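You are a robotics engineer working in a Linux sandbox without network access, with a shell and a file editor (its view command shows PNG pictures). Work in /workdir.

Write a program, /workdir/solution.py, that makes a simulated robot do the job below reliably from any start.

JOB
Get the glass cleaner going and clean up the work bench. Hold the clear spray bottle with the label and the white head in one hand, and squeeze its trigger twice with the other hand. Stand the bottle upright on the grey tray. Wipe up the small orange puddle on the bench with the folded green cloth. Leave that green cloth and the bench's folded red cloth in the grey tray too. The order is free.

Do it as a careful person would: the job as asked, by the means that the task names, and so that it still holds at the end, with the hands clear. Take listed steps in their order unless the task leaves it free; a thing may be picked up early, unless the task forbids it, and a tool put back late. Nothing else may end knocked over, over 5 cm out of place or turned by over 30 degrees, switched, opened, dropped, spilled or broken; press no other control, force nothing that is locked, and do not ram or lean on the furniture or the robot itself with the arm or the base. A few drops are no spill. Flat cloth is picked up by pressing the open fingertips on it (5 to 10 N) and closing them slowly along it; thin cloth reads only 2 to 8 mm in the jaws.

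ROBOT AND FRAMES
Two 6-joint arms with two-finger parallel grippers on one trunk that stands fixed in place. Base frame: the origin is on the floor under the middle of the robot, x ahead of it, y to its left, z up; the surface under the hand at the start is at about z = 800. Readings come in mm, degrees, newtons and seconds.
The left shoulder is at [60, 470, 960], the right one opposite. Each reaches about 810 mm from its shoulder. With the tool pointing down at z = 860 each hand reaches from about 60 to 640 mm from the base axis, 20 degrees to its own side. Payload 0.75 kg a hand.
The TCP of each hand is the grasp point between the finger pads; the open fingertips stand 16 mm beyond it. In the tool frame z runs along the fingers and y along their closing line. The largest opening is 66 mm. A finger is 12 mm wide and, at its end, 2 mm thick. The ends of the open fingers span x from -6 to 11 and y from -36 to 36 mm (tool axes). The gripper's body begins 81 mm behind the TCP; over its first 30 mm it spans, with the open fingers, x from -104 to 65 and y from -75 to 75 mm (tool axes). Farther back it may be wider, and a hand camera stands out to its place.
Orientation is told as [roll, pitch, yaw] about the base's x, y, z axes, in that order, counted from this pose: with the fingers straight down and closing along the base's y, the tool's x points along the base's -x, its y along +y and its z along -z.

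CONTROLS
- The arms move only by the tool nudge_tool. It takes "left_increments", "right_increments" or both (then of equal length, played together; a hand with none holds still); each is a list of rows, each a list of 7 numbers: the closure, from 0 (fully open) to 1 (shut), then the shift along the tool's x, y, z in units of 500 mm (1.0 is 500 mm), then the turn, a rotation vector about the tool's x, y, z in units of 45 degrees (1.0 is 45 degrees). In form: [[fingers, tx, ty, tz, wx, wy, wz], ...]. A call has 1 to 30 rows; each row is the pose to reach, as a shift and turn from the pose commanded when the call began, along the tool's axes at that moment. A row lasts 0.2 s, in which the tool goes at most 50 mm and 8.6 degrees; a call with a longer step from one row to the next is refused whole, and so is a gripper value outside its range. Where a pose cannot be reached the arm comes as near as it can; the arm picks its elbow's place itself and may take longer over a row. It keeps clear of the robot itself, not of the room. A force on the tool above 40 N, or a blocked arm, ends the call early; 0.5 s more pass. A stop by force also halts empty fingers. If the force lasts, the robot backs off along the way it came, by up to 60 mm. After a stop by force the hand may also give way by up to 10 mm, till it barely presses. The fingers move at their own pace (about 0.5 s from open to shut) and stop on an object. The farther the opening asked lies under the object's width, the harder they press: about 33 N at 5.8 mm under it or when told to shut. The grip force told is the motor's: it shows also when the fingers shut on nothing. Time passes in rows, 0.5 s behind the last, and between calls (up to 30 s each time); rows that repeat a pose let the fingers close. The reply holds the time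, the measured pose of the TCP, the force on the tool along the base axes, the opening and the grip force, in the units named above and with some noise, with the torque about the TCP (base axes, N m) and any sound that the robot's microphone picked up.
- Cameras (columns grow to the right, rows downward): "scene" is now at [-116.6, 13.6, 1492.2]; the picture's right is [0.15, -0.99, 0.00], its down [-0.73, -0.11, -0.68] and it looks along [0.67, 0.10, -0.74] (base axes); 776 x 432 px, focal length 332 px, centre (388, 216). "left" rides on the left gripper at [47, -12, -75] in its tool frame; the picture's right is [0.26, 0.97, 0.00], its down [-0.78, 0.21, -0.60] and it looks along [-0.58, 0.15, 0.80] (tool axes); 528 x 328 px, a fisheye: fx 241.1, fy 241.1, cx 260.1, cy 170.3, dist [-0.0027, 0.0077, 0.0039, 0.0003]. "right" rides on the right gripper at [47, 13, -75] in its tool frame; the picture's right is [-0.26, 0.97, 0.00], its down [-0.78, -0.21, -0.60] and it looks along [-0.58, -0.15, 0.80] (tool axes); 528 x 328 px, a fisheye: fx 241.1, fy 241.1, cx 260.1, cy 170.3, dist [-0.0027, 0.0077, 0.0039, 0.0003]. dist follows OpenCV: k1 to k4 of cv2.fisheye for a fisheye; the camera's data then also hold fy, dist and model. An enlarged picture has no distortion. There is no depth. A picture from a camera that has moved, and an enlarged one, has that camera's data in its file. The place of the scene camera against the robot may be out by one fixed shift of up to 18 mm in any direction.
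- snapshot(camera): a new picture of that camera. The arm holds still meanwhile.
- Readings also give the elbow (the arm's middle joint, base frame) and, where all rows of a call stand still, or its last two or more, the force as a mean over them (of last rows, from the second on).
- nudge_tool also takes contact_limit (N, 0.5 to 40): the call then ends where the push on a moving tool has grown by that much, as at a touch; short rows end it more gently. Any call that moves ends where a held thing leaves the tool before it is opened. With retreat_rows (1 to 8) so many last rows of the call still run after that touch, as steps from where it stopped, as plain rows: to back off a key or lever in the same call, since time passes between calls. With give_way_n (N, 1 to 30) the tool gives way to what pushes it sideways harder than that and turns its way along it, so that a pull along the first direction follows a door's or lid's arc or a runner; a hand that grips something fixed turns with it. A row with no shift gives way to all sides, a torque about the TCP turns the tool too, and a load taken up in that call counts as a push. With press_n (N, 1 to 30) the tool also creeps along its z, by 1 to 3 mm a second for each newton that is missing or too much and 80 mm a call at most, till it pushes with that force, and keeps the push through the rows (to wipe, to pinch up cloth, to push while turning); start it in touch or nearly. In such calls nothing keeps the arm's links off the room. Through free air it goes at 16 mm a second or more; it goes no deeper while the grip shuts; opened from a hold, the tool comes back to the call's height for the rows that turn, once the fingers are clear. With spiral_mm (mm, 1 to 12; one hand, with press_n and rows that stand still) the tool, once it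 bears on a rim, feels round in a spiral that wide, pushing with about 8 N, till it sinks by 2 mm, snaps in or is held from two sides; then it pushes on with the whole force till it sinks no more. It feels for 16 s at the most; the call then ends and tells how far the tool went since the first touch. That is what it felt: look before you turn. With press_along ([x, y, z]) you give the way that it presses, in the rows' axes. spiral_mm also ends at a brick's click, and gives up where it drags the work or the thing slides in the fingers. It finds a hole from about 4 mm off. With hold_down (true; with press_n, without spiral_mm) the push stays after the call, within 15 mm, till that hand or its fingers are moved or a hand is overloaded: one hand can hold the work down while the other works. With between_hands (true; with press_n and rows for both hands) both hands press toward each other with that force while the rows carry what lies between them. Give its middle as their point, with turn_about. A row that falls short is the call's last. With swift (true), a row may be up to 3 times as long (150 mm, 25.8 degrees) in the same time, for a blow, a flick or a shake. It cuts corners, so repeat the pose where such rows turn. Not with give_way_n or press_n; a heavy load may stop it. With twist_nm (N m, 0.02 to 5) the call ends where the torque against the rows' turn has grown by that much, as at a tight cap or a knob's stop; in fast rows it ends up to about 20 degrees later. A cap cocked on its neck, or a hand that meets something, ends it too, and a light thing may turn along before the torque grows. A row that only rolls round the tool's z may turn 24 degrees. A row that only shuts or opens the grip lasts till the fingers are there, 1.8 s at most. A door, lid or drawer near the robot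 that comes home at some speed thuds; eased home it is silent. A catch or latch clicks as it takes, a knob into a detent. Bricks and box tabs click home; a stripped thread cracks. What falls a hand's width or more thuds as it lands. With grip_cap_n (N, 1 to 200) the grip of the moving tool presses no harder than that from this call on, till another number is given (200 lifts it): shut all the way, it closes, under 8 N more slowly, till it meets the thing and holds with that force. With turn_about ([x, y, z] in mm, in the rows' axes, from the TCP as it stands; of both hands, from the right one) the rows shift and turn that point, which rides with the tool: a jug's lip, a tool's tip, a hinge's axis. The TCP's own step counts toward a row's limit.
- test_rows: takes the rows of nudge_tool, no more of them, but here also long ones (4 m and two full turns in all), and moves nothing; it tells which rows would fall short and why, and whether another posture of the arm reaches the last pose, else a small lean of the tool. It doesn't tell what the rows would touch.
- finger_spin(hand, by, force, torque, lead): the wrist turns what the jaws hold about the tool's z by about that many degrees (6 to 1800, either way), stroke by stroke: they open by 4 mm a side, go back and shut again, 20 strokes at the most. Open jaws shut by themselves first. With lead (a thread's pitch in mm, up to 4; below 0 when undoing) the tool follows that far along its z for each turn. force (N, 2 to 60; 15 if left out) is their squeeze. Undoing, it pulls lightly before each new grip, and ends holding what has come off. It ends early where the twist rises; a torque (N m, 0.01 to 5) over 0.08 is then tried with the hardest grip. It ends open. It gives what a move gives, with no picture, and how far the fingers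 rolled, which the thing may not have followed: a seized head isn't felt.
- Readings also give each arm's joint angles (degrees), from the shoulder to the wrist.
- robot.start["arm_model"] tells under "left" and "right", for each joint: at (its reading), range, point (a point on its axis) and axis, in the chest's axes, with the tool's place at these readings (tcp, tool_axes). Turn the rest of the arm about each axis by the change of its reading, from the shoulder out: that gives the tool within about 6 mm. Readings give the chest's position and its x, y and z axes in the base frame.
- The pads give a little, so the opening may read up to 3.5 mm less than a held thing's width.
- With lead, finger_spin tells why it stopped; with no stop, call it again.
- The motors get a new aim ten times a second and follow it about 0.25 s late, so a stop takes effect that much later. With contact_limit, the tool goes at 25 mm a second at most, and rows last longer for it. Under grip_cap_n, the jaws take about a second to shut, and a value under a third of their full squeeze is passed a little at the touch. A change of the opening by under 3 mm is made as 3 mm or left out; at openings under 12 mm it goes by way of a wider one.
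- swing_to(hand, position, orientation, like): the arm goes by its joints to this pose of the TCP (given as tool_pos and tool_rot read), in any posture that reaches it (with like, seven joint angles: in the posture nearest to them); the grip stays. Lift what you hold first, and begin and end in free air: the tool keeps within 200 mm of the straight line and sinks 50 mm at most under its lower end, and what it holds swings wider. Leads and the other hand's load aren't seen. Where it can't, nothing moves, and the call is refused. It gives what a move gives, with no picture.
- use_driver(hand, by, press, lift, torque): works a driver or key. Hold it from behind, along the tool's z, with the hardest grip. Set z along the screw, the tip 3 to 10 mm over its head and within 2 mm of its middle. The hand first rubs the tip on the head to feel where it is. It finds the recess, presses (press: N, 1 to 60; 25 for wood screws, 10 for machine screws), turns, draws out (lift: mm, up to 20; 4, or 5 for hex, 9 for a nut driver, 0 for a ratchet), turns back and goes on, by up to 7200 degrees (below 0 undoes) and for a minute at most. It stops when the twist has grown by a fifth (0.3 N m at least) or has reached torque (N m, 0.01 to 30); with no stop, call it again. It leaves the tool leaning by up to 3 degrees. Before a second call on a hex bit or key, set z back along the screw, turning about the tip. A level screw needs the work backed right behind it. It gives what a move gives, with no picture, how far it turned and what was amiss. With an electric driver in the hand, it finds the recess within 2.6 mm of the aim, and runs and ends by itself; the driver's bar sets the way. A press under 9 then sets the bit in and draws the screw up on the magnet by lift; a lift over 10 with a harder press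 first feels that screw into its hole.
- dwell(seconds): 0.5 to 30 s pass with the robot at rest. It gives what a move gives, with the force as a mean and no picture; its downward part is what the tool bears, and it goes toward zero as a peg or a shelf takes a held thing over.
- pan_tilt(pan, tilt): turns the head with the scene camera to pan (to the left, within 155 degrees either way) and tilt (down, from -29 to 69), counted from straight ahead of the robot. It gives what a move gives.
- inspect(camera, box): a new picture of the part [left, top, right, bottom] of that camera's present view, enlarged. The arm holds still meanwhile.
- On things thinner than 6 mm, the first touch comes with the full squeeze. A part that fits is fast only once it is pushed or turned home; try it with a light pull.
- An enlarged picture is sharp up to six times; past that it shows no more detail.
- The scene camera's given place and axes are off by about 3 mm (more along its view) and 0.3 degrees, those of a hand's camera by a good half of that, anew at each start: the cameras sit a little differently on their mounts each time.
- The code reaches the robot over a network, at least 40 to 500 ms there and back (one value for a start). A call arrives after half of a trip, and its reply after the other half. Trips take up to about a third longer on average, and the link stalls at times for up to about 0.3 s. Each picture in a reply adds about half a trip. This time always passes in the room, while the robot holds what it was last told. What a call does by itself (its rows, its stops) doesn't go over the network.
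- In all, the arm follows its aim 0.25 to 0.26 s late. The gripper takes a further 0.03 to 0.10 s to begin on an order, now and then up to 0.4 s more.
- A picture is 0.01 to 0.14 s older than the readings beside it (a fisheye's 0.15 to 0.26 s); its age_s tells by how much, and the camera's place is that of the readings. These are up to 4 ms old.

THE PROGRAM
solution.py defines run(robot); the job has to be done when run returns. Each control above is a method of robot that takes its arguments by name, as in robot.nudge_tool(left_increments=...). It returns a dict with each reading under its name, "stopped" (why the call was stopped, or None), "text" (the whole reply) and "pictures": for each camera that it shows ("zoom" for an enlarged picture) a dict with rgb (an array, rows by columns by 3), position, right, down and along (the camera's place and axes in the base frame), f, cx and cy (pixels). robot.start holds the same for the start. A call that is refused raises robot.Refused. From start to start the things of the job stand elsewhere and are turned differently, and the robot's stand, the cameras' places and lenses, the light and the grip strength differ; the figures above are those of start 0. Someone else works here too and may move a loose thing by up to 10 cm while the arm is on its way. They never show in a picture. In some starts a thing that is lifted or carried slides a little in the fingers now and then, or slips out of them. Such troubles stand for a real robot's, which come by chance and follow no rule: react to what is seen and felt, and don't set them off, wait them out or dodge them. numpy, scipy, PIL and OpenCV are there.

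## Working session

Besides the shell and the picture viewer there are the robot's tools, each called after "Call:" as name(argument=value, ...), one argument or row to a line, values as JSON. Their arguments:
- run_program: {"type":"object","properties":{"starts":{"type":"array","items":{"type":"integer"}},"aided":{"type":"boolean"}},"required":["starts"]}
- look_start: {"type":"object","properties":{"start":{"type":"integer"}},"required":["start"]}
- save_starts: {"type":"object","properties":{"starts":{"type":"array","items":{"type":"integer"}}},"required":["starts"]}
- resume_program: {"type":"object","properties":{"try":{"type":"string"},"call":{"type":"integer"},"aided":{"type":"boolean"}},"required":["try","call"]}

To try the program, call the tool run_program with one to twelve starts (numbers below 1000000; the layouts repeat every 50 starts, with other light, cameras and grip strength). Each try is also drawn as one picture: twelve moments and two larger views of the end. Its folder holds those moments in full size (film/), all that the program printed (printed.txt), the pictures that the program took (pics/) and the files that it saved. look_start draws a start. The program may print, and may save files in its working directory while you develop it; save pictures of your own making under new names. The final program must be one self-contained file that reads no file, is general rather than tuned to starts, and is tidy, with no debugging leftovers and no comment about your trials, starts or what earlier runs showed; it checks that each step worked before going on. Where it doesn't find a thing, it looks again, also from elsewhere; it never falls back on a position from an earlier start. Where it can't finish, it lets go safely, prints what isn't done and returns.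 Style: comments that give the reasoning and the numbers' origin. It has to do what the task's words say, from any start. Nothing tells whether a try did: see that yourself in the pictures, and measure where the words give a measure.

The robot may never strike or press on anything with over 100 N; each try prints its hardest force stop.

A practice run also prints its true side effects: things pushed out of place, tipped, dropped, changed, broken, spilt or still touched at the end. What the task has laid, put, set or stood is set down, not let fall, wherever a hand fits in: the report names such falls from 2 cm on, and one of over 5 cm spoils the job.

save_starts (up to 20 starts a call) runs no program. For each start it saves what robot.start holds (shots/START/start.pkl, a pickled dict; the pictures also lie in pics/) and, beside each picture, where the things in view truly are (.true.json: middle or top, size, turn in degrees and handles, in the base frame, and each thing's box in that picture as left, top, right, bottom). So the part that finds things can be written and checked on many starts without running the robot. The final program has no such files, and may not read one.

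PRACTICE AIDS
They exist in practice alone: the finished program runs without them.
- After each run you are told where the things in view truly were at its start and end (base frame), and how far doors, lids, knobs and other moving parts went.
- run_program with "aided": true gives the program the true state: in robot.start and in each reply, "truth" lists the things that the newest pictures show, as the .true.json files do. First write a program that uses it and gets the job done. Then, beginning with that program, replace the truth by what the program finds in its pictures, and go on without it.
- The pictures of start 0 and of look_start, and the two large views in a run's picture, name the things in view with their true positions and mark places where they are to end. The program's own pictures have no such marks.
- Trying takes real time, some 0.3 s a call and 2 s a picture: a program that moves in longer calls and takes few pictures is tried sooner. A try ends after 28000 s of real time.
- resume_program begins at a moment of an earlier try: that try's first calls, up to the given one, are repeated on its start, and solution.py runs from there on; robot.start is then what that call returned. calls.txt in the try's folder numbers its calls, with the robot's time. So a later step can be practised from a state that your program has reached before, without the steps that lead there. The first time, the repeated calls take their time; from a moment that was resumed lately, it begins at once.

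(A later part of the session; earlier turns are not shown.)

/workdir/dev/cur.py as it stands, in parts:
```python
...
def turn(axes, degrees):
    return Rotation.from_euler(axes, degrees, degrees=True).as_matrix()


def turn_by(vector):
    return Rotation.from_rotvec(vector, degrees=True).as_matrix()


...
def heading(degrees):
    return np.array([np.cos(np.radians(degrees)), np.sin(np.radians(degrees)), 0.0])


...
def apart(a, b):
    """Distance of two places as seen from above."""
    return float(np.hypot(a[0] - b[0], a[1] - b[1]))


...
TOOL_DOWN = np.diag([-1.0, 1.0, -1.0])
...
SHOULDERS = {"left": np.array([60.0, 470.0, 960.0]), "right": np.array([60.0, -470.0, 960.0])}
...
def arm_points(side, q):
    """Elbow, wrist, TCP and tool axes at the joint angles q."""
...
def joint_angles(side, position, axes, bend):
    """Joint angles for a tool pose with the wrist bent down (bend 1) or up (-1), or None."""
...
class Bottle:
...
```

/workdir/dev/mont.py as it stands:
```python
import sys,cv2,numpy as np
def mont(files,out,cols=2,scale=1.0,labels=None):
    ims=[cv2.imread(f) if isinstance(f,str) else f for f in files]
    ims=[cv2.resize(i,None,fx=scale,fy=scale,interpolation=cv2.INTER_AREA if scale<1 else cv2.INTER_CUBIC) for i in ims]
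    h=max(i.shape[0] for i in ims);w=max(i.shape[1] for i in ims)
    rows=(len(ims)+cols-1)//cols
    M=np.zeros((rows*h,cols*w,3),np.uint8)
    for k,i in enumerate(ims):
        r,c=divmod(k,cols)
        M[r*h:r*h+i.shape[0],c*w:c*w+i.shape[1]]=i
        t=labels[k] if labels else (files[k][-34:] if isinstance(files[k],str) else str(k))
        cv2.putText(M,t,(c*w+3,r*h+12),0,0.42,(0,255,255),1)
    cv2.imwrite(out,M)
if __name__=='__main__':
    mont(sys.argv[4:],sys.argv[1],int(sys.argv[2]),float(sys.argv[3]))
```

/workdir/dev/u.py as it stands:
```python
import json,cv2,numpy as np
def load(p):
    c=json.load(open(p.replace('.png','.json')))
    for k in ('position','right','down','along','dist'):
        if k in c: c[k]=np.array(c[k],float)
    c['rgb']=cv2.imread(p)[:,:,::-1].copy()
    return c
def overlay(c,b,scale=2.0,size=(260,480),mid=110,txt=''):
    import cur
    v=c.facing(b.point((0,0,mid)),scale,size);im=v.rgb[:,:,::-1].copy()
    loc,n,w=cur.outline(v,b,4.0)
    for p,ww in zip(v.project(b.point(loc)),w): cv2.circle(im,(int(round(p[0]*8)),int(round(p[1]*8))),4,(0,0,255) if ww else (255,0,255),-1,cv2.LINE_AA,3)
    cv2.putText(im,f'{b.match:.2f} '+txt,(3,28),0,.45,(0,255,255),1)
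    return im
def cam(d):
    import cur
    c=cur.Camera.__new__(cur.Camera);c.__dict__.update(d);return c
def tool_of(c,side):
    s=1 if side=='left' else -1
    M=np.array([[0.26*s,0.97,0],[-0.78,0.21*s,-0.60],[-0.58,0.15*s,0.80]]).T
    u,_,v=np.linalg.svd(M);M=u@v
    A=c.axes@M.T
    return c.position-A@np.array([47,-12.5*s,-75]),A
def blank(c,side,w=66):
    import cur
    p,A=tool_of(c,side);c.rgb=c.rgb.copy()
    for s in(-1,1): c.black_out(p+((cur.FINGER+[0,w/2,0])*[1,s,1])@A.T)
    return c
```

Call:
run_program(
  starts=[9,10,11,12,13,14,15,16,17,18,50,51],
  aided=true,
)

```text
start 9: the program ran to its end; ended at 91 s after 73 calls; force stops 0; side effects: none; picture: runs/009_start9/film.png
truly, at the start (base frame, mm): labelled spray bottle middle [480.0, 100.0, 882.0], turned -90.0 degrees; labelled spray trigger middle [480.0, 125.0, 974.0], turned to -0.0 degrees (shut 0.0, open 22.0); tray middle [314.0, 283.0, 808.0], turned 95.0 degrees; cleaning cloth middle [504.0, -53.0, 809.0], its own corners [[445.0, 46.0, 802.0], [444.0, 30.0, 807.0], [429.0, 31.0, 810.0], [454.0, 42.0, 816.0]], 29% lying open; cleaning cloth middle [569.0, 219.0, 806.0], its own corners [[516.0, 291.0, 802.0], [512.0, 280.0, 802.0], [512.0, 282.0, 806.0], [521.0, 289.0, 807.0]], 27% lying open; labelled spray head middle [480.0, 106.0, 906.0], turned -90.0 degrees; worn scouring pad middle [640.0, -635.0, 805.0]; top right drawer middle [440.0, -485.0, 667.0], slid to 0.0 (shut 0.0, open 400.0); cleaning cloth middle [642.0, -413.0, 802.0], its own corners [[482.0, -268.0, 801.0], [497.0, -550.0, 801.0], [783.0, -546.0, 804.0], [770.0, -264.0, 801.0]], 100% lying open
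truly, at the end (base frame, mm): labelled spray bottle middle [272.0, 205.0, 886.0], turned -82.0 degrees; labelled spray trigger middle [268.0, 230.0, 978.0], turned to -0.0 degrees (shut 0.0, open 22.0); tray middle [314.0, 283.0, 808.0], turned 95.0 degrees; cleaning cloth middle [504.0, -53.0, 809.0], its own corners [[445.0, 46.0, 802.0], [444.0, 30.0, 807.0], [429.0, 31.0, 810.0], [454.0, 42.0, 816.0]], 29% lying open; cleaning cloth middle [569.0, 219.0, 806.0], its own corners [[516.0, 291.0, 802.0], [512.0, 280.0, 802.0], [512.0, 282.0, 806.0], [521.0, 289.0, 807.0]], 27% lying open; labelled spray head middle [271.0, 211.0, 910.0], turned -82.0 degrees
truly, parts that move: labelled spray trigger turns from 0 (shut) to 22 (open) degrees: -0 at the start, -0 to 22 on the way, -0 at the end; top right drawer slides from 0 (shut) to 400 (open) mm: 0 at the start, 0 to 0 on the way, 0 at the end; hand wash bottle pump slides from 0 (shut) to 13 (open) mm: -0 at the start, -0 to -0 on the way, -0 at the end; top left drawer slides from 0 (shut) to 400 (open) mm: 0 at the start, 0 to 0 on the way, 0 at the end; left cupboard door turns from 0 (shut) to 95 (open) degrees: 0 at the start, 0 to 0 on the way, 0 at the end
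All done.
real 159

start 10: the program ran to its end; ended at 92 s after 71 calls; force stops 0; side effects: none; picture: runs/009_start10/film.png
truly, at the start (base frame, mm): labelled spray bottle middle [480.0, -50.0, 882.0], turned -90.0 degrees; labelled spray trigger middle [480.0, -25.0, 974.0], turned to -0.0 degrees (shut 0.0, open 22.0); tray middle [343.0, 224.0, 808.0], turned 68.0 degrees; cleaning cloth middle [504.0, -203.0, 809.0], its own corners [[445.0, -104.0, 802.0], [444.0, -120.0, 807.0], [429.0, -119.0, 810.0], [454.0, -108.0, 816.0]], 29% lying open; cleaning cloth middle [569.0, 69.0, 806.0], its own corners [[516.0, 141.0, 802.0], [512.0, 130.0, 802.0], [512.0, 132.0, 806.0], [521.0, 139.0, 807.0]], 27% lying open; labelled spray head middle [480.0, -44.0, 906.0], turned -90.0 degrees; worn scouring pad middle [640.0, -785.0, 805.0]; top right drawer middle [440.0, -635.0, 667.0], slid to 0.0 (shut 0.0, open 400.0); cleaning cloth middle [642.0, -562.0, 802.0], its own corners [[482.0, -418.0, 801.0], [497.0, -700.0, 801.0], [784.0, -696.0, 804.0], [770.0, -414.0, 801.0]], 100% lying open
truly, at the end (base frame, mm): labelled spray bottle middle [310.0, 145.0, 886.0], turned -84.0 degrees; labelled spray trigger middle [307.0, 170.0, 978.0], turned to -0.0 degrees (shut 0.0, open 22.0); tray middle [343.0, 224.0, 808.0], turned 68.0 degrees; cleaning cloth middle [504.0, -203.0, 809.0], its own corners [[445.0, -104.0, 802.0], [444.0, -120.0, 807.0], [429.0, -119.0, 810.0], [454.0, -108.0, 816.0]], 29% lying open; cleaning cloth middle [569.0, 69.0, 806.0], its own corners [[516.0, 141.0, 802.0], [512.0, 130.0, 802.0], [512.0, 132.0, 806.0], [521.0, 139.0, 807.0]], 27% lying open; labelled spray head middle [310.0, 151.0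, 910.0], turned -84.0 degrees
truly, parts that move: labelled spray trigger turns from 0 (shut) to 22 (open) degrees: -0 at the start, -0 to 22 on the way, -0 at the end; top right drawer slides from 0 (shut) to 400 (open) mm: 0 at the start, 0 to 0 on the way, 0 at the end; hand wash bottle pump slides from 0 (shut) to 13 (open) mm: -0 at the start, -0 to -0 on the way, -0 at the end; top left drawer slides from 0 (shut) to 400 (open) mm: 0 at the start, 0 to 0 on the way, 0 at the end
All done.
real 165

start 11: the program ran to its end; ended at 107 s after 65 calls; force stops 0; side effects: none; picture: runs/009_start11/film.png
truly, at the start (base frame, mm): labelled spray bottle middle [480.0, -50.0, 882.0], turned -90.0 degrees; labelled spray trigger middle [480.0, -25.0, 974.0], turned to -0.0 degrees (shut 0.0, open 22.0); tray middle [333.0, 119.0, 808.0], turned -1.0 degrees; cleaning cloth middle [504.0, -203.0, 809.0], its own corners [[445.0, -104.0, 802.0], [444.0, -120.0, 807.0], [429.0, -119.0, 810.0], [454.0, -108.0, 816.0]], 29% lying open; cleaning cloth middle [569.0, 69.0, 806.0], its own corners [[516.0, 141.0, 802.0], [512.0, 130.0, 802.0], [512.0, 132.0, 806.0], [521.0, 139.0, 807.0]], 27% lying open; labelled spray head middle [480.0, -44.0, 906.0], turned -90.0 degrees
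truly, at the end (base frame, mm): labelled spray bottle middle [250.0, 64.0, 886.0], turned -90.0 degrees; labelled spray trigger middle [250.0, 89.0, 978.0], turned to -0.0 degrees (shut 0.0, open 22.0); tray middle [333.0, 119.0, 808.0], turned -1.0 degrees; cleaning cloth middle [504.0, -203.0, 809.0], its own corners [[445.0, -104.0, 802.0], [444.0, -120.0, 807.0], [429.0, -119.0, 810.0], [454.0, -108.0, 816.0]], 29% lying open; cleaning cloth middle [569.0, 69.0, 806.0], its own corners [[516.0, 141.0, 802.0], [512.0, 130.0, 802.0], [512.0, 132.0, 806.0], [521.0, 139.0, 807.0]], 27% lying open
truly, parts that move: labelled spray trigger turns from 0 (shut) to 22 (open) degrees: -0 at the start, -0 to 22 on the way, -0 at the end; top left drawer slides from 0 (shut) to 400 (open) mm: 0 at the start, 0 to 0 on the way, 0 at the end; left cupboard door turns from 0 (shut) to 95 (open) degrees: 0 at the start, 0 to 0 on the way, 0 at the end
All done.
real 180

start 12: the program ran to its end; ended at 91 s after 69 calls; force stops 0; side effects: none; picture: runs/009_start12/film.png
truly, at the start (base frame, mm): labelled spray bottle middle [480.0, -50.0, 882.0], turned -90.0 degrees; labelled spray trigger middle [480.0, -25.0, 974.0], turned to -0.0 degrees (shut 0.0, open 22.0); tray middle [376.0, 151.0, 808.0], turned 96.0 degrees; cleaning cloth middle [504.0, -203.0, 809.0], its own corners [[445.0, -104.0, 802.0], [444.0, -120.0, 807.0], [429.0, -119.0, 810.0], [454.0, -108.0, 816.0]], 29% lying open; cleaning cloth middle [569.0, 69.0, 806.0], its own corners [[516.0, 141.0, 802.0], [512.0, 130.0, 802.0], [512.0, 132.0, 806.0], [521.0, 139.0, 807.0]], 27% lying open; labelled spray head middle [480.0, -44.0, 906.0], turned -90.0 degrees
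truly, at the end (base frame, mm): labelled spray bottle middle [332.0, 65.0, 886.0], turned -95.0 degrees; labelled spray trigger middle [334.0, 90.0, 978.0], turned to -0.0 degrees (shut 0.0, open 22.0); tray middle [376.0, 151.0, 808.0], turned 96.0 degrees; cleaning cloth middle [504.0, -203.0, 809.0], its own corners [[445.0, -104.0, 802.0], [444.0, -120.0, 807.0], [429.0, -119.0, 810.0], [454.0, -108.0, 816.0]], 29% lying open; cleaning cloth middle [569.0, 69.0, 806.0], its own corners [[516.0, 141.0, 802.0], [512.0, 130.0, 802.0], [512.0, 132.0, 806.0], [521.0, 139.0, 807.0]], 27% lying open
truly, parts that move: labelled spray trigger turns from 0 (shut) to 22 (open) degrees: -0 at the start, -0 to 22 on the way, -0 at the end; hand wash bottle pump slides from 0 (shut) to 13 (open) mm: -0 at the start, -0 to -0 on the way, -0 at the end; top left drawer slides from 0 (shut) to 400 (open) mm: 0 at the start, 0 to 0 on the way, 0 at the end
All done.
real 158

start 13: the program ran to its end; ended at 116 s after 68 calls; force stops 0; side effects: none; picture: runs/009_start13/film.png
truly, at the start (base frame, mm): labelled spray bottle middle [480.0, -50.0, 882.0], turned -90.0 degrees; labelled spray trigger middle [480.0, -25.0, 974.0], turned to -0.0 degrees (shut 0.0, open 22.0); tray middle [341.0, 151.0, 808.0], turned 97.0 degrees; cleaning cloth middle [504.0, -203.0, 809.0], its own corners [[445.0, -104.0, 802.0], [444.0, -120.0, 807.0], [429.0, -119.0, 810.0], [454.0, -108.0, 816.0]], 29% lying open; cleaning cloth middle [569.0, 69.0, 806.0], its own corners [[516.0, 141.0, 802.0], [512.0, 130.0, 802.0], [512.0, 132.0, 806.0], [521.0, 139.0, 807.0]], 27% lying open; labelled spray head middle [480.0, -44.0, 906.0], turned -90.0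 degrees
truly, at the end (base frame, mm): labelled spray bottle middle [297.0, 72.0, 886.0], turned -89.0 degrees; labelled spray trigger middle [297.0, 97.0, 978.0], turned to -0.0 degrees (shut 0.0, open 22.0); tray middle [341.0, 151.0, 808.0], turned 97.0 degrees; cleaning cloth middle [504.0, -203.0, 809.0], its own corners [[445.0, -104.0, 802.0], [444.0, -120.0, 807.0], [429.0, -119.0, 810.0], [454.0, -108.0, 816.0]], 29% lying open; cleaning cloth middle [569.0, 69.0, 806.0], its own corners [[516.0, 141.0, 802.0], [512.0, 130.0, 802.0], [512.0, 132.0, 806.0], [521.0, 139.0, 807.0]], 27% lying open
truly, parts that move: labelled spray trigger turns from 0 (shut) to 22 (open) degrees: -0 at the start, -0 to 22 on the way, -0 at the end; hand wash bottle pump slides from 0 (shut) to 13 (open) mm: -0 at the start, -0 to -0 on the way, -0 at the end; top left drawer slides from 0 (shut) to 400 (open) mm: 0 at the start, 0 to 0 on the way, 0 at the end; left cupboard door turns from 0 (shut) to 95 (open) degrees: 0 at the start, 0 to 0 on the way, 0 at the end
All done.
real 190

start 14: the program ran to its end; ended at 96 s after 72 calls; force stops 0; side effects: none; picture: runs/009_start14/film.png
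truly, at the start (base frame, mm): labelled spray bottle middle [480.0, -50.0, 882.0], turned -90.0 degrees; labelled spray trigger middle [480.0, -25.0, 974.0], turned to -0.0 degrees (shut 0.0, open 22.0); tray middle [327.0, 119.0, 808.0], turned 86.0 degrees; cleaning cloth middle [504.0, -203.0, 809.0], its own corners [[445.0, -104.0, 802.0], [444.0, -120.0, 807.0], [429.0, -119.0, 810.0], [454.0, -108.0, 816.0]], 29% lying open; cleaning cloth middle [569.0, 69.0, 806.0], its own corners [[516.0, 141.0, 802.0], [512.0, 130.0, 802.0], [512.0, 132.0, 806.0], [521.0, 139.0, 807.0]], 27% lying open; labelled spray head middle [480.0, -44.0, 906.0], turned -90.0 degrees; top left drawer middle [440.0, 335.0, 667.0], slid to 0.0 (shut 0.0, open 400.0); squeegee middle [640.0, 440.0, 812.0], turned -2.0 degrees
truly, at the end (base frame, mm): labelled spray bottle middle [268.0, 48.0, 886.0], turned -84.0 degrees; labelled spray trigger middle [265.0, 73.0, 978.0], turned to -0.0 degrees (shut 0.0, open 22.0); tray middle [327.0, 119.0, 808.0], turned 86.0 degrees; cleaning cloth middle [504.0, -203.0, 809.0], its own corners [[445.0, -104.0, 802.0], [444.0, -120.0, 807.0], [429.0, -119.0, 810.0], [454.0, -108.0, 816.0]], 29% lying open; cleaning cloth middle [569.0, 69.0, 806.0], its own corners [[516.0, 141.0, 802.0], [512.0, 130.0, 802.0], [512.0, 132.0, 806.0], [521.0, 139.0, 807.0]], 27% lying open
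truly, parts that move: labelled spray trigger turns from 0 (shut) to 22 (open) degrees: -0 at the start, -0 to 22 on the way, -0 at the end; top left drawer slides from 0 (shut) to 400 (open) mm: 0 at the start, 0 to 0 on the way, 0 at the end; hand wash bottle pump slides from 0 (shut) to 13 (open) mm: -0 at the start, -0 to -0 on the way, -0 at the end; left cupboard door turns from 0 (shut) to 95 (open) degrees: 0 at the start, 0 to 0 on the way, 0 at the end
All done.
real 174

start 15: the program ran to its end; ended at 98 s after 76 calls; force stops 0; side effects: none; picture: runs/009_start15/film.png
truly, at the start (base frame, mm): labelled spray bottle middle [480.0, 50.0, 882.0], turned -90.0 degrees; labelled spray trigger middle [480.0, 75.0, 974.0], turned to -0.0 degrees (shut 0.0, open 22.0); tray middle [372.0, 264.0, 808.0], turned 86.0 degrees; cleaning cloth middle [504.0, -103.0, 809.0], its own corners [[445.0, -4.0, 802.0], [444.0, -20.0, 807.0], [429.0, -19.0, 810.0], [454.0, -8.0, 816.0]], 29% lying open; cleaning cloth middle [569.0, 169.0, 806.0], its own corners [[516.0, 241.0, 802.0], [512.0, 230.0, 802.0], [512.0, 232.0, 806.0], [521.0, 239.0, 807.0]], 27% lying open; labelled spray head middle [480.0, 56.0, 906.0], turned -90.0 degrees
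truly, at the end (base frame, mm): labelled spray bottle middle [310.0, 197.0, 886.0], turned -88.0 degrees; labelled spray trigger middle [309.0, 222.0, 978.0], turned to -0.0 degrees (shut 0.0, open 22.0); tray middle [372.0, 264.0, 808.0], turned 86.0 degrees; cleaning cloth middle [504.0, -103.0, 809.0], its own corners [[445.0, -4.0, 802.0], [444.0, -20.0, 807.0], [429.0, -19.0, 810.0], [454.0, -8.0, 816.0]], 29% lying open; cleaning cloth middle [569.0, 169.0, 806.0], its own corners [[516.0, 241.0, 802.0], [512.0, 230.0, 802.0], [512.0, 232.0, 806.0], [521.0, 239.0, 807.0]], 27% lying open; labelled spray head middle [310.0, 203.0, 910.0], turned -88.0 degrees
truly, parts that move: labelled spray trigger turns from 0 (shut) to 22 (open) degrees: -0 at the start, -0 to 22 on the way, -0 at the end; hand wash bottle pump slides from 0 (shut) to 13 (open) mm: -0 at the start, -0 to -0 on the way, -0 at the end; top left drawer slides from 0 (shut) to 400 (open) mm: 0 at the start, 0 to 0 on the way, 0 at the end; left cupboard door turns from 0 (shut) to 95 (open) degrees: 0 at the start, 0 to 0 on the way, 0 at the end
All done.
real 171

start 16: the program ran to its end; ended at 106 s after 67 calls; force stops 0; side effects: none; picture: runs/009_start16/film.png
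truly, at the start (base frame, mm): labelled spray bottle middle [480.0, 50.0, 882.0], turned -90.0 degrees; labelled spray trigger middle [480.0, 75.0, 974.0], turned to -0.0 degrees (shut 0.0, open 22.0); tray middle [341.0, 240.0, 808.0], turned -17.0 degrees; cleaning cloth middle [504.0, -103.0, 809.0], its own corners [[445.0, -4.0, 802.0], [444.0, -20.0, 807.0], [429.0, -19.0, 810.0], [454.0, -8.0, 816.0]], 29% lying open; cleaning cloth middle [569.0, 169.0, 806.0], its own corners [[516.0, 241.0, 802.0], [512.0, 230.0, 802.0], [512.0, 232.0, 806.0], [521.0, 239.0, 807.0]], 27% lying open; labelled spray head middle [480.0, 56.0, 906.0], turned -90.0 degrees
truly, at the end (base frame, mm): labelled spray bottle middle [286.0, 196.0, 886.0], turned -84.0 degrees; labelled spray trigger middle [283.0, 221.0, 978.0], turned to -0.0 degrees (shut 0.0, open 22.0); tray middle [341.0, 240.0, 808.0], turned -17.0 degrees; cleaning cloth middle [504.0, -103.0, 809.0], its own corners [[445.0, -4.0, 802.0], [444.0, -20.0, 807.0], [429.0, -19.0, 810.0], [454.0, -8.0, 816.0]], 29% lying open; cleaning cloth middle [569.0, 169.0, 806.0], its own corners [[516.0, 241.0, 802.0], [512.0, 230.0, 802.0], [512.0, 232.0, 806.0], [521.0, 239.0, 807.0]], 27% lying open; labelled spray head middle [285.0, 202.0, 910.0], turned -84.0 degrees
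truly, parts that move: labelled spray trigger turns from 0 (shut) to 22 (open) degrees: -0 at the start, -0 to 22 on the way, -0 at the end; hand wash bottle pump slides from 0 (shut) to 13 (open) mm: -0 at the start, -0 to -0 on the way, -0 at the end; top left drawer slides from 0 (shut) to 400 (open) mm: 0 at the start, 0 to 0 on the way, 0 at the end
All done.
real 178

start 17: the program ran to its end; ended at 187 s after 132 calls; force stops 0; side effects: none; picture: runs/009_start17/film.png
truly, at the start (base frame, mm): labelled spray bottle middle [480.0, 50.0, 882.0], turned -90.0 degrees; tray middle [327.0, 256.0, 808.0], turned -176.0 degrees; cleaning cloth middle [504.0, -103.0, 809.0], its own corners [[445.0, -4.0, 802.0], [444.0, -20.0, 807.0], [429.0, -19.0, 810.0], [454.0, -8.0, 816.0]], 29% lying open; cleaning cloth middle [569.0, 169.0, 806.0], its own corners [[516.0, 241.0, 802.0], [512.0, 230.0, 802.0], [512.0, 232.0, 806.0], [521.0, 239.0, 807.0]], 27% lying open; labelled spray head middle [480.0, 56.0, 906.0], turned -90.0 degrees; worn scouring pad middle [640.0, -685.0, 805.0]; top right drawer middle [440.0, -535.0, 667.0], slid to 0.0 (shut 0.0, open 400.0); cleaning cloth middle [642.0, -463.0, 802.0], its own corners [[482.0, -318.0, 801.0], [497.0, -600.0, 801.0], [783.0, -596.0, 804.0], [770.0, -314.0, 801.0]], 100% lying open
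truly, at the end (base frame, mm): labelled spray bottle middle [249.0, 190.0, 886.0], turned -85.0 degrees; labelled spray trigger middle [247.0, 215.0, 978.0], turned to -0.0 degrees (shut 0.0, open 22.0); tray middle [327.0, 256.0, 808.0], turned -176.0 degrees; cleaning cloth middle [504.0, -103.0, 809.0], its own corners [[445.0, -4.0, 802.0], [444.0, -20.0, 807.0], [429.0, -19.0, 810.0], [454.0, -8.0, 816.0]], 29% lying open; cleaning cloth middle [569.0, 169.0, 806.0], its own corners [[516.0, 241.0, 802.0], [512.0, 230.0, 802.0], [512.0, 232.0, 806.0], [521.0, 239.0, 807.0]], 27% lying open; labelled spray head middle [248.0, 196.0, 910.0], turned -85.0 degrees
truly, parts that move: top right drawer slides from 0 (shut) to 400 (open) mm: 0 at the start, 0 to 0 on the way, 0 at the end; labelled spray trigger turns from 0 (shut) to 22 (open) degrees: -0 at the start, -0 to 22 on the way, -0 at the end; hand wash bottle pump slides from 0 (shut) to 13 (open) mm: -0 at the start, -0 to -0 on the way, -0 at the end; top left drawer slides from 0 (shut) to 400 (open) mm: 0 at the start, 0 to 0 on the way, 0 at the end
squeezing the trigger twice: the left hand does not see the bottle
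All done.
real 318

start 18: the program ran to its end; ended at 96 s after 71 calls; force stops 0; side effects: none; picture: runs/009_start18/film.png
truly, at the start (base frame, mm): labelled spray bottle middle [480.0, -50.0, 882.0], turned -90.0 degrees; labelled spray trigger middle [480.0, -25.0, 974.0], turned to -0.0 degrees (shut 0.0, open 22.0); tray middle [345.0, 184.0, 808.0], turned 79.0 degrees; cleaning cloth middle [504.0, -203.0, 809.0], its own corners [[445.0, -104.0, 802.0], [444.0, -120.0, 807.0], [429.0, -119.0, 810.0], [454.0, -108.0, 816.0]], 29% lying open; cleaning cloth middle [569.0, 69.0, 806.0], its own corners [[516.0, 141.0, 802.0], [512.0, 130.0, 802.0], [512.0, 132.0, 806.0], [521.0, 139.0, 807.0]], 27% lying open; labelled spray head middle [480.0, -44.0, 906.0], turned -90.0 degrees; top left drawer middle [440.0, 335.0, 667.0], slid to 0.0 (shut 0.0, open 400.0)
truly, at the end (base frame, mm): labelled spray bottle middle [281.0, 109.0, 886.0], turned -87.0 degrees; labelled spray trigger middle [280.0, 134.0, 978.0], turned to -0.0 degrees (shut 0.0, open 22.0); tray middle [345.0, 184.0, 808.0], turned 79.0 degrees; cleaning cloth middle [504.0, -203.0, 809.0], its own corners [[445.0, -104.0, 802.0], [444.0, -120.0, 807.0], [429.0, -119.0, 810.0], [454.0, -108.0, 816.0]], 29% lying open; cleaning cloth middle [569.0, 69.0, 806.0], its own corners [[516.0, 141.0, 802.0], [512.0, 130.0, 802.0], [512.0, 132.0, 806.0], [521.0, 139.0, 807.0]], 27% lying open; labelled spray head middle [281.0, 115.0, 910.0], turned -87.0 degrees
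truly, parts that move: labelled spray trigger turns from 0 (shut) to 22 (open) degrees: -0 at the start, -0 to 22 on the way, -0 at the end; top left drawer slides from 0 (shut) to 400 (open) mm: 0 at the start, 0 to 0 on the way, 0 at the end
All done.
real 177

start 50: the program ran to its end; ended at 95 s after 74 calls; force stops 0; side effects: none; picture: runs/009_start50/film.png
truly, at the start (base frame, mm): labelled spray bottle middle [480.0, 0.0, 882.0], turned -90.0 degrees; labelled spray trigger middle [480.0, 25.0, 974.0], turned to -0.0 degrees (shut 0.0, open 22.0); tray middle [367.0, 265.0, 808.0], turned -100.0 degrees; cleaning cloth middle [504.0, -153.0, 809.0], its own corners [[445.0, -54.0, 802.0], [444.0, -70.0, 807.0], [429.0, -69.0, 810.0], [454.0, -58.0, 816.0]], 29% lying open; cleaning cloth middle [569.0, 119.0, 806.0], its own corners [[516.0, 191.0, 802.0], [512.0, 180.0, 802.0], [512.0, 182.0, 806.0], [521.0, 189.0, 807.0]], 27% lying open; labelled spray head middle [480.0, 6.0, 906.0], turned -90.0 degrees; top left drawer middle [440.0, 385.0, 667.0], slid to 0.0 (shut 0.0, open 400.0)
truly, at the end (base frame, mm): labelled spray bottle middle [295.0, 188.0, 886.0], turned -86.0 degrees; labelled spray trigger middle [294.0, 213.0, 978.0], turned to -0.0 degrees (shut 0.0, open 22.0); tray middle [367.0, 265.0, 808.0], turned -100.0 degrees; cleaning cloth middle [504.0, -153.0, 809.0], its own corners [[445.0, -54.0, 802.0], [444.0, -70.0, 807.0], [429.0, -69.0, 810.0], [454.0, -58.0, 816.0]], 29% lying open; cleaning cloth middle [569.0, 119.0, 806.0], its own corners [[516.0, 191.0, 802.0], [512.0, 180.0, 802.0], [512.0, 182.0, 806.0], [521.0, 189.0, 807.0]], 27% lying open; labelled spray head middle [295.0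, 194.0, 910.0], turned -86.0 degrees
truly, parts that move: labelled spray trigger turns from 0 (shut) to 22 (open) degrees: -0 at the start, -0 to 22 on the way, -0 at the end; top left drawer slides from 0 (shut) to 400 (open) mm: 0 at the start, 0 to 0 on the way, 0 at the end; hand wash bottle pump slides from 0 (shut) to 13 (open) mm: -0 at the start, -0 to -0 on the way, -0 at the end
All done.
real 170

start 51: the program ran to its end; ended at 86 s after 64 calls; force stops 0; side effects: none; picture: runs/009_start51/film.png
truly, at the start (base frame, mm): labelled spray bottle middle [480.0, -50.0, 882.0], turned -90.0 degrees; tray middle [347.0, 148.0, 808.0], turned -94.0 degrees; cleaning cloth middle [504.0, -203.0, 809.0], its own corners [[445.0, -104.0, 802.0], [444.0, -120.0, 807.0], [429.0, -119.0, 810.0], [454.0, -108.0, 816.0]], 29% lying open; cleaning cloth middle [569.0, 69.0, 806.0], its own corners [[516.0, 141.0, 802.0], [512.0, 130.0, 802.0], [512.0, 132.0, 806.0], [521.0, 139.0, 807.0]], 27% lying open; labelled spray head middle [480.0, -44.0, 906.0], turned -90.0 degrees
truly, at the end (base frame, mm): labelled spray bottle middle [284.0, 64.0, 886.0], turned -91.0 degrees; labelled spray trigger middle [284.0, 90.0, 978.0], turned to -0.0 degrees (shut 0.0, open 22.0); tray middle [347.0, 148.0, 808.0], turned -94.0 degrees; cleaning cloth middle [504.0, -203.0, 809.0], its own corners [[445.0, -104.0, 802.0], [444.0, -120.0, 807.0], [429.0, -119.0, 810.0], [454.0, -108.0, 816.0]], 29% lying open; cleaning cloth middle [569.0, 69.0, 806.0], its own corners [[516.0, 141.0, 802.0], [512.0, 130.0, 802.0], [512.0, 132.0, 806.0], [521.0, 139.0, 807.0]], 27% lying open
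truly, parts that move: labelled spray trigger turns from 0 (shut) to 22 (open) degrees: -0 at the start, -0 to 22 on the way, -0 at the end; top left drawer slides from 0 (shut) to 400 (open) mm: 0 at the start, 0 to 0 on the way, 0 at the end; left cupboard door turns from 0 (shut) to 95 (open) degrees: 0 at the start, 0 to 0 on the way, 0 at the end
All done.
real 159
```

```bash
cd /workdir && cat > dev/stats.py <<'E'
import sys,re
for d in sys.argv[1:]:
    T=open(d+'/dev.txt').read();o=[]
    for l in T.splitlines():
        m=re.search(r'(afar|from_hand).* m(\d\.\d+)',l)
        if m: o.append(m[1][0].replace('f','h')+m[2][2:])
        if l.startswith('!'): o.append('!')
        if 'heard' in l: o.append('['+re.search(r' w([\d.]+)',l)[1]+l.split("'heard': ")[1][:-1].replace("'click'",'c')+']' if ' w' in l else l[-30:])
    print(d[9:],' '.join(o))
E
python3 dev/stats.py runs/009*; sed -n '/present/,/^! /p' runs/009_start17/dev.txt | grep -vE "inspect|snapsho" | head -12 | cut -c1-140
cat > dev/showfit.py <<'E'
import sys,pickle; sys.path.insert(0,'dev')
from cur import *
from u import *
from mont import mont
def fits(d):
    for n,c,g,a,k,r in pickle.load(open(d+'/fits.pkl','rb')):
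        yield n,cam(dict(c,rgb=cv2.imdecode(c['rgb'],1))),[Bottle(**x) for x in g],a,k,Bottle(**r)
if __name__=='__main__':
    ims=[];lab=[]
    for d in sys.argv[2:]:
        for n,c,g,a,k,r in fits(d):
            if r.match<float(sys.argv[1]): ims+=[overlay(c,g[0],1.2,(330,330)),overlay(c,r,1.2,(330,330))];lab+=[f'{d[5:]} #{n}','']
    mont(ims[:16],'tmp/a.png',4,1,lab)
E
python3 dev/showfit.py 0.56 runs/009*
```

```text
start10 a66 a68 h63 h74 h77 h70 a66 a70 a74 a71 h80 h77 h74 h75 h77 [35.4c] h75 h73 [36.0c] a61 a69 a77
start11 a67 a68 h66 h73 h73 h62 a69 a72 a72 h80 h77 h76 h78 h79 [36.1c] h77 [35.8c] a73 a79 a79
start12 a66 a64 h68 h69 h77 h73 h69 a62 a66 a65 h82 h81 h79 h78 h75 [34.0c] h75 [34.3c] a60 a75 a78
start13 a71 a70 h58 h58 h75 h77 h67 a73 a74 a76 h79 h80 h79 h80 h75 [35.2c] h76 [34.8c] a73 a75 a79
start14 a68 a67 h65 h73 h78 h68 a68 a70 a69 h84 h83 h77 h80 h80 h79 [34.2c] h76 h76 [34.6c] a66 a78 a83
start15 a72 a68 h57 h58 h65 h71 h62 h61 a72 a75 a74 h82 h82 h78 h79 h78 h81 [34.6c] h79 h78 [34.8c] a77 a79 a84
start16 a71 a70 h57 h57 h69 h72 h67 a72 a74 a74 h79 h81 h78 h77 h77 [33.6c] h78 [34.6c] a76 a75 a79 a81
start17 a70 a70 h64 h70 h78 h76 h66 a71 a71 a73 a74 h82 h80 h76 h78 h24 a74 a73 a71 ! a73 a71 h68 h68 h72 h75 a71 a73 a71 h77 h78 h75 h74 h76 [33.5c] h75 h73 [33.9c] a72 a68 a81 a86
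start18 a70 a69 h65 h72 h71 h64 a72 a73 a71 a74 h82 h80 h79 h80 h76 [35.0c] h75 h77 [35.9c] a70 a70 a72 a83
start50 a72 a65 h68 h71 h74 h69 a71 a74 a74 h80 h79 h79 h80 h78 h77 [35.0c] h75 h74 [35.3c] a78 a76 a82 a85
start51 a68 a66 h71 h74 h75 h68 a69 a71 a70 h79 h79 h78 h76 h79 [33.6c] h75 [33.9c] a73 a77 a82
start9 a73 a70 h61 h73 h79 h76 h71 a72 a72 a76 a71 h81 h80 h80 h79 h78 [34.9c] h74 h77 [35.4c] a68 a78 a82
> BottleHand.present
  #36 nudge_t  t46.9 r4 R5 [472.0, 49.6, 902.8] [-1, -70, 74] F[16, 15, -11] w41.3  
    afar [467.8  44.  832. ] 67 t0.2 m0.74 TRUE [477.0, 44.0, 917.0] 69.0 t2 -0.0
  #38 swing_t  t51.0 r7 L0 [368.5, 109.2, 1094.8] [-37, -79, 13] F[3, 0, 6] w65.9  
  #39 nudge_t  t52.8 r3 L5 [372.4, 95.8, 1022.7] [-1, -75, -22] F[2, -2, 7] w65.9  
    bottle_from_hand [468.3  48.1 838. ] 71 t6.1 m0.82 TRUE [476.0, 43.0, 918.0] 69.0 t2 -0.0 (1.7s)
  #41 nudge_t  t56.4 r6 L7 [422.2, 61.4, 1016.2] [13, -70, -31] F[-8, 13, 0] w65.9  
  #42 nudge_t  t57.5 r2 L2 [422.8, 60.9, 1017.9] [14, -70, -32] F[-4, 8, 2] w65.9  
    bottle_from_hand [470.2  49.3 840.3] 70 t6.0 m0.80 TRUE [476.0, 43.0, 920.0] 69.0 t2 -0.0 (0.2s)
  #44 nudge_t  t59.5 r3 L4 [453.3, 55.2, 1012.6] [13, -70, -33] F[-8, 10, 1] w65.9  
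    bottle_from_hand [475.1  49.8 840.1] 69 t5.5 m0.76 TRUE [476.0, 43.0, 920.0] 69.0 t2 -0.0 (0.2s)
    bottle_from_hand [474.7  49.8 840.3] 69 t5.5 m0.78 TRUE [476.0, 43.0, 920.0] 69.0 t2 -0.0 (0.2s)
```

View /workdir/tmp/a.png

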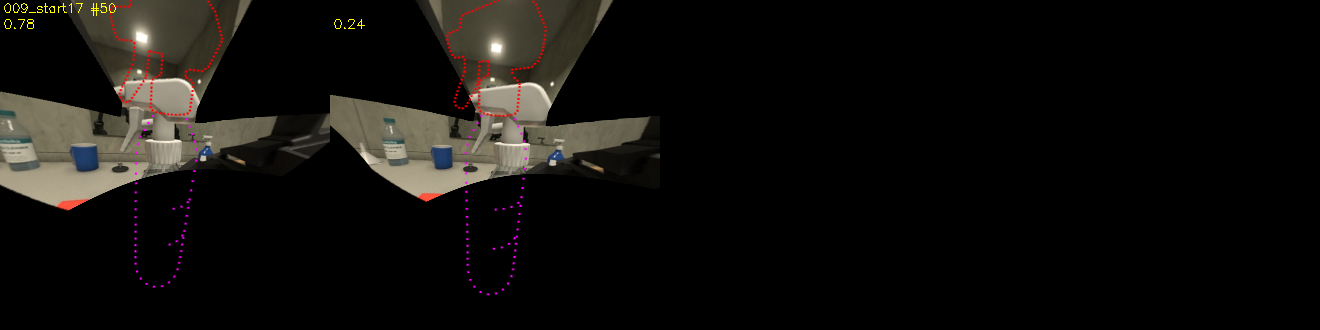

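```bash
cd /workdir && sed -n '/#46 /,/SURVEY/p' runs/009_start17/dev.txt | grep -vE "inspect|snapsho" | cut -c1-150; python3 - <<'E'
import pickle
L=pickle.load(open('/workdir/runs/009_start17/log.pkl','rb'))
for n,name,k,d in L[42:56]:
    if 'right_width' in d: print(n,d['right_tool_pos'],d['right_width'],d['right_grasp_force'],d['right_ft_force'],[ (t['centre'],t['tilt']) for t in d['truth'] if t['name']=='labelled spray bottle'],d.get('heard'))
E
```

```text
    bottle_from_hand [474.7  49.8 840.3] 69 t5.5 m0.78 TRUE [476.0, 43.0, 920.0] 69.0 t2 -0.0 (0.2s)
  #47 nudge_t  t62.7 r4 L4 [482.7, 46.4, 999.6] [14, -71, -35] F[-10, 11, 2] w65.9  
  #48 nudge_t  t63.8 r2 L2 [482.1, 45.4, 1014.2] [14, -73, -35] F[3, -4, -7] w65.9  
  #49 nudge_t  t64.9 r2 L2 [482.4, 44.4, 999.1] [14, -71, -35] F[-7, 14, 2] w65.9  
    bottle_from_hand [470.7  60.3 842.7] 63 t5.2 m0.24 TRUE [473.0, 42.0, 884.0] 62.0 t4 -0.0 (0.2s)
  #51 nudge_t  t67.5 r4 L7 [403.5, 75.7, 1025.9] [13, -70, -34] F[8, -13, -3] w65.9  
  #52 nudge_t  t68.8 r2 L3 [395.2, 87.0, 1079.5] [2, -76, -22] F[8, -13, -1] w65.9  
  #53 swing_t  t72.3 r6 L0 [243.2, 507.4, 1078.0] [0, 1, 0] F[11, 0, 5] w65.9  
  #54 nudge_t  t73.4 r2 L2 [238.3, 508.2, 1077.1] [0, 1, 0] F[9, 0, 7] w65.9  
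> BottleHand.stand_on_bench
  #55 nudge_t  t75.4 r4 R6 [404.5, 24.7, 906.9] [-2, -70, 82] F[14, 12, -10] w40.6  
    afar [398.6  11.7 797.7] 68 t4.3 m0.74 TRUE [407.0, 16.0, 883.0] 69.0 t5 -0.0
  #57 nudge_t  t77.7 r4 R5 [403.9, 22.9, 939.1] [1, -74, 79] F[12, 13, -10] w40.6  
  #58 nudge_t  t78.7 r2 R2 [403.1, 24.3, 942.6] [-2, -74, 82] F[0, -1, -11] w40.6  
    afar [398.7  18.3 833.3] 68 t0.4 m0.73 TRUE [407.0, 18.0, 918.0] 69.0 t1 -0.0
  #60 nudge_t  t80.8 r3 R4 [401.1, 22.4, 912.0] [-2, -74, 81] F[3, 2, 5] w40.6  
  #61 nudge_t  t82.5 r4 R5p [400.9, 22.7, 907.1] [-2, -74, 82] F[-3, -4, 10] w40.6  
  #62 nudge_t  t84.2 r3 R5p [401.0, 22.8, 907.1] [-2, -74, 82] F[-4, -4, 9] w40.6  
    afar [391.8  16.4 800. ] 68 t0.8 m0.71 TRUE [404.0, 16.0, 882.0] 69.0 t1 -0.0
! tidy_bottle: the left hand does not see the bottle
> Job.clear_and_survey
  #64 nudge_t  t87.4 r5 R4 [400.5, 23.2, 907.7] [-3, -74, 83] F[0, -1, 2] w65.5  
  #65 nudge_t  t89.5 r3 R7 [382.7, -63.2, 935.2] [-5, -74, 85] F[11, 11, -9] w65.5  
  #66 nudge_t  t91.7 r2 R7 [368.2, -74.4, 1090.1] [-79, -76, 158] F[10, 7, -3] w65.5  
  #67 swing_t  t95.4 r4 R0 [243.5, -508.0, 1077.0] [0, 1, 0] F[11, -1, 5] w65.5  
  #68 nudge_t  t96.5 r1 R2 [239.7, -506.7, 1077.6] [0, 0, 0] F[11, -1, 8] w65.5  
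  #69 pan_til  t97.7 r1  
    afar [390.3  16.4 800. ] 68 t0.5 m0.73 TRUE [402.0, 15.0, 882.0] 69.0 t0 -0.0
  SURVEY tray (array([312., 252.]), 4) bottle (array([390.3,  16.4, 800. ]), 68) ('green', (array([492.4, -99.4]), 24956, 93, 0.0)) ('red', (array([55
44 [470.9, 49.4, 906.0] 41.3 32.0 [9.7, 8.0, -8.8] [([476.0, 43.0, 920.0], 2)] None
47 [470.5, 49.6, 906.9] 41.0 33.2 [5.6, 5.6, -9.3] [([473.0, 42.0, 884.0], 4)] None
48 [470.5, 49.7, 907.3] 40.6 33.2 [5.5, 5.7, -8.9] [([473.0, 42.0, 884.0], 4)] None
49 [470.9, 49.7, 907.7] 40.6 32.6 [5.2, 5.5, -8.8] [([473.0, 42.0, 884.0], 4)] None
51 [470.7, 49.9, 908.7] 40.6 33.3 [5.2, 5.4, -8.5] [([473.0, 42.0, 885.0], 4)] None
52 [470.7, 50.0, 909.1] 40.6 32.8 [5.4, 5.4, -7.4] [([473.0, 42.0, 885.0], 4)] None
53 [470.6, 49.9, 909.9] 40.6 32.9 [2.9, 5.0, -7.9] [([473.0, 42.0, 887.0], 4)] None
54 [470.6, 49.9, 910.2] 40.6 31.9 [4.3, 4.2, -7.4] [([473.0, 42.0, 887.0], 4)] None
55 [404.5, 24.7, 906.9] 40.6 32.5 [14.1, 12.0, -10.5] [([407.0, 16.0, 883.0], 5)] None
```

```bash
cd /workdir && cat > dev/lead2.py <<'E'
import sys,glob,pickle; sys.path.insert(0,'dev')
from cur import *
rows=[]
for d in sorted(glob.glob('runs/009*')+glob.glob('runs/008*')):
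    L=pickle.load(open(d+'/log.pkl','rb'));cmd={};prev={}
    for n,name,k,r in L:
        if 'left_width' not in r: continue
        for s in('left','right'):
            pose=(np.array(r[s+'_tool_pos']),turn('xyz',r[s+'_tool_rot'])@TOOL_DOWN);bend=1 if r[s+'_joint angles'][5]>=0 else -1
            q=joint_angles(s,*pose,bend)
            if k.get('hand')==s: cmd[s]=(np.array(k['position']),turn('xyz',k['orientation'])@TOOL_DOWN)
            elif s+'_increments' in k and cmd.get(s):
                if 'press_n' in k or r['stopped']: cmd[s]=None;continue
                x=np.array(k[s+'_increments'][-1]);p,A=cmd[s];cmd[s]=(p+A@x[1:4]*500,A@turn_by(x[4:]*45))
                c=joint_angles(s,*cmd[s],bend)
                if c is not None and q is not None and prev[s] is not None:
                    e,w,t,_=arm_points(s,q)
                    rows.append((int(d.split('start')[1])*2+(s=='left'),bend,r[s+'_width']<50,len(k[s+'_increments']),apart(e,SHOULDERS[s])*np.sign((e-SHOULDERS[s])@heading(q[0])),apart(w,SHOULDERS[s]),(t-SHOULDERS[s])@heading(q[0]),apart(t,SHOULDERS[s]),*(q-prev[s]),*(c-q)))
            prev[s]=q
R=np.array(rows,float);np.set_printoptions(precision=2,suppress=True)
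for j in (0,1,2,3,4):
  for bend in (1,-1):
    o=f'j{j} bend{bend:2d}'
    for lo,hi in ((-99,-3),(-3,-.8),(-.8,-.25),(.25,.8),(.8,3),(3,99)):
        m=(R[:,1]==bend)&(R[:,2]==0)&(R[:,8+j]>lo)&(R[:,8+j]<hi);v=R[m,14+j]/(R[m,7]/1000 if j==1 else 1)
        o+=f' | {m.sum():3d} {v.mean():5.2f}±{v.std():.2f}' if m.sum() else ' |               '
    print(o)
for sg in (-1,1):
    m=(R[:,2]==0)&(R[:,9]*sg>.8);y=R[m,15]
    for cols in ([7],[5],[4,5],[4,5,6]):
        X=np.c_[np.ones(m.sum()),R[m][:,cols]/1000];c=np.linalg.lstsq(X,y,rcond=None)[0];res=y-X@c
        within=np.concatenate([res[R[m,0]==i]-res[R[m,0]==i].mean() for i in set(R[m,0])])
        print(sg,cols,c,res.std().round(2),within.std().round(2))
E
python3 dev/lead2.py
```

```text
j0 bend 1 |                |   5 -0.13±0.10 |  34 -0.06±0.16 |  29  0.11±0.13 |   5  0.17±0.08 |               
j0 bend-1 |  17 -0.15±0.14 |   1  0.39±0.00 |  33 -0.04±0.14 |  38  0.10±0.09 |  35  0.14±0.09 |  69  0.14±0.09
j1 bend 1 |   1 -5.55±0.00 |  47 -5.26±0.64 |  32 -5.67±0.95 |   2  0.14±0.55 |  14 -0.61±0.64 |  17 -0.55±0.73
j1 bend-1 |  34 -4.06±0.41 |  22 -4.24±0.35 |  35 -4.30±0.31 |  16 -0.46±0.25 |  11 -0.62±0.24 | 129 -0.43±0.30
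j2 bend 1 |                |   9 -0.13±0.46 |  13 -0.79±0.13 |  36 -0.06±0.53 |   9  0.21±0.70 |  15  0.02±0.68
j2 bend-1 |  95 -0.86±0.28 |  23 -0.52±0.27 |  40 -0.70±0.22 |  15 -0.13±0.27 |  37 -0.08±0.26 |  17  0.06±0.18
j3 bend 1 |   2 -0.33±0.16 |   7 -0.12±0.14 |  12 -0.17±0.11 |  33  0.14±0.13 |   9 -0.04±0.11 |   1 -0.00±0.00
j3 bend-1 |  36 -0.02±0.36 |  35  0.18±0.24 |  26  0.16±0.30 |  48  0.40±0.31 |  73  0.25±0.30 |  28  0.54±0.32
j4 bend 1 |  25 -0.28±0.41 |   7  0.35±0.45 |  11 -0.19±0.19 |  18 -0.00±0.10 |                |               
j4 bend-1 |  18 -0.24±0.23 |  16 -0.10±0.25 |  33 -0.16±0.15 |  52 -0.01±0.15 |  43  0.06±0.18 |  44  0.10±0.20
-1 [7] [-0.26 -3.78] 0.22 0.18
-1 [5] [ 0.03 -5.56] 0.19 0.15
-1 [4, 5] [-1.44 -4.79 -0.46] 0.17 0.13
-1 [4, 5, 6] [-1.29 -4.26 -0.63 -0.29] 0.17 0.13
1 [7] [ 0.45 -1.25] 0.23 0.21
1 [5] [ 0.27 -1.15] 0.23 0.21
1 [4, 5] [ 0.19 -0.56 -0.73] 0.23 0.21
1 [4, 5, 6] [ 0.3  -0.73 -0.26 -0.52] 0.23 0.21
```

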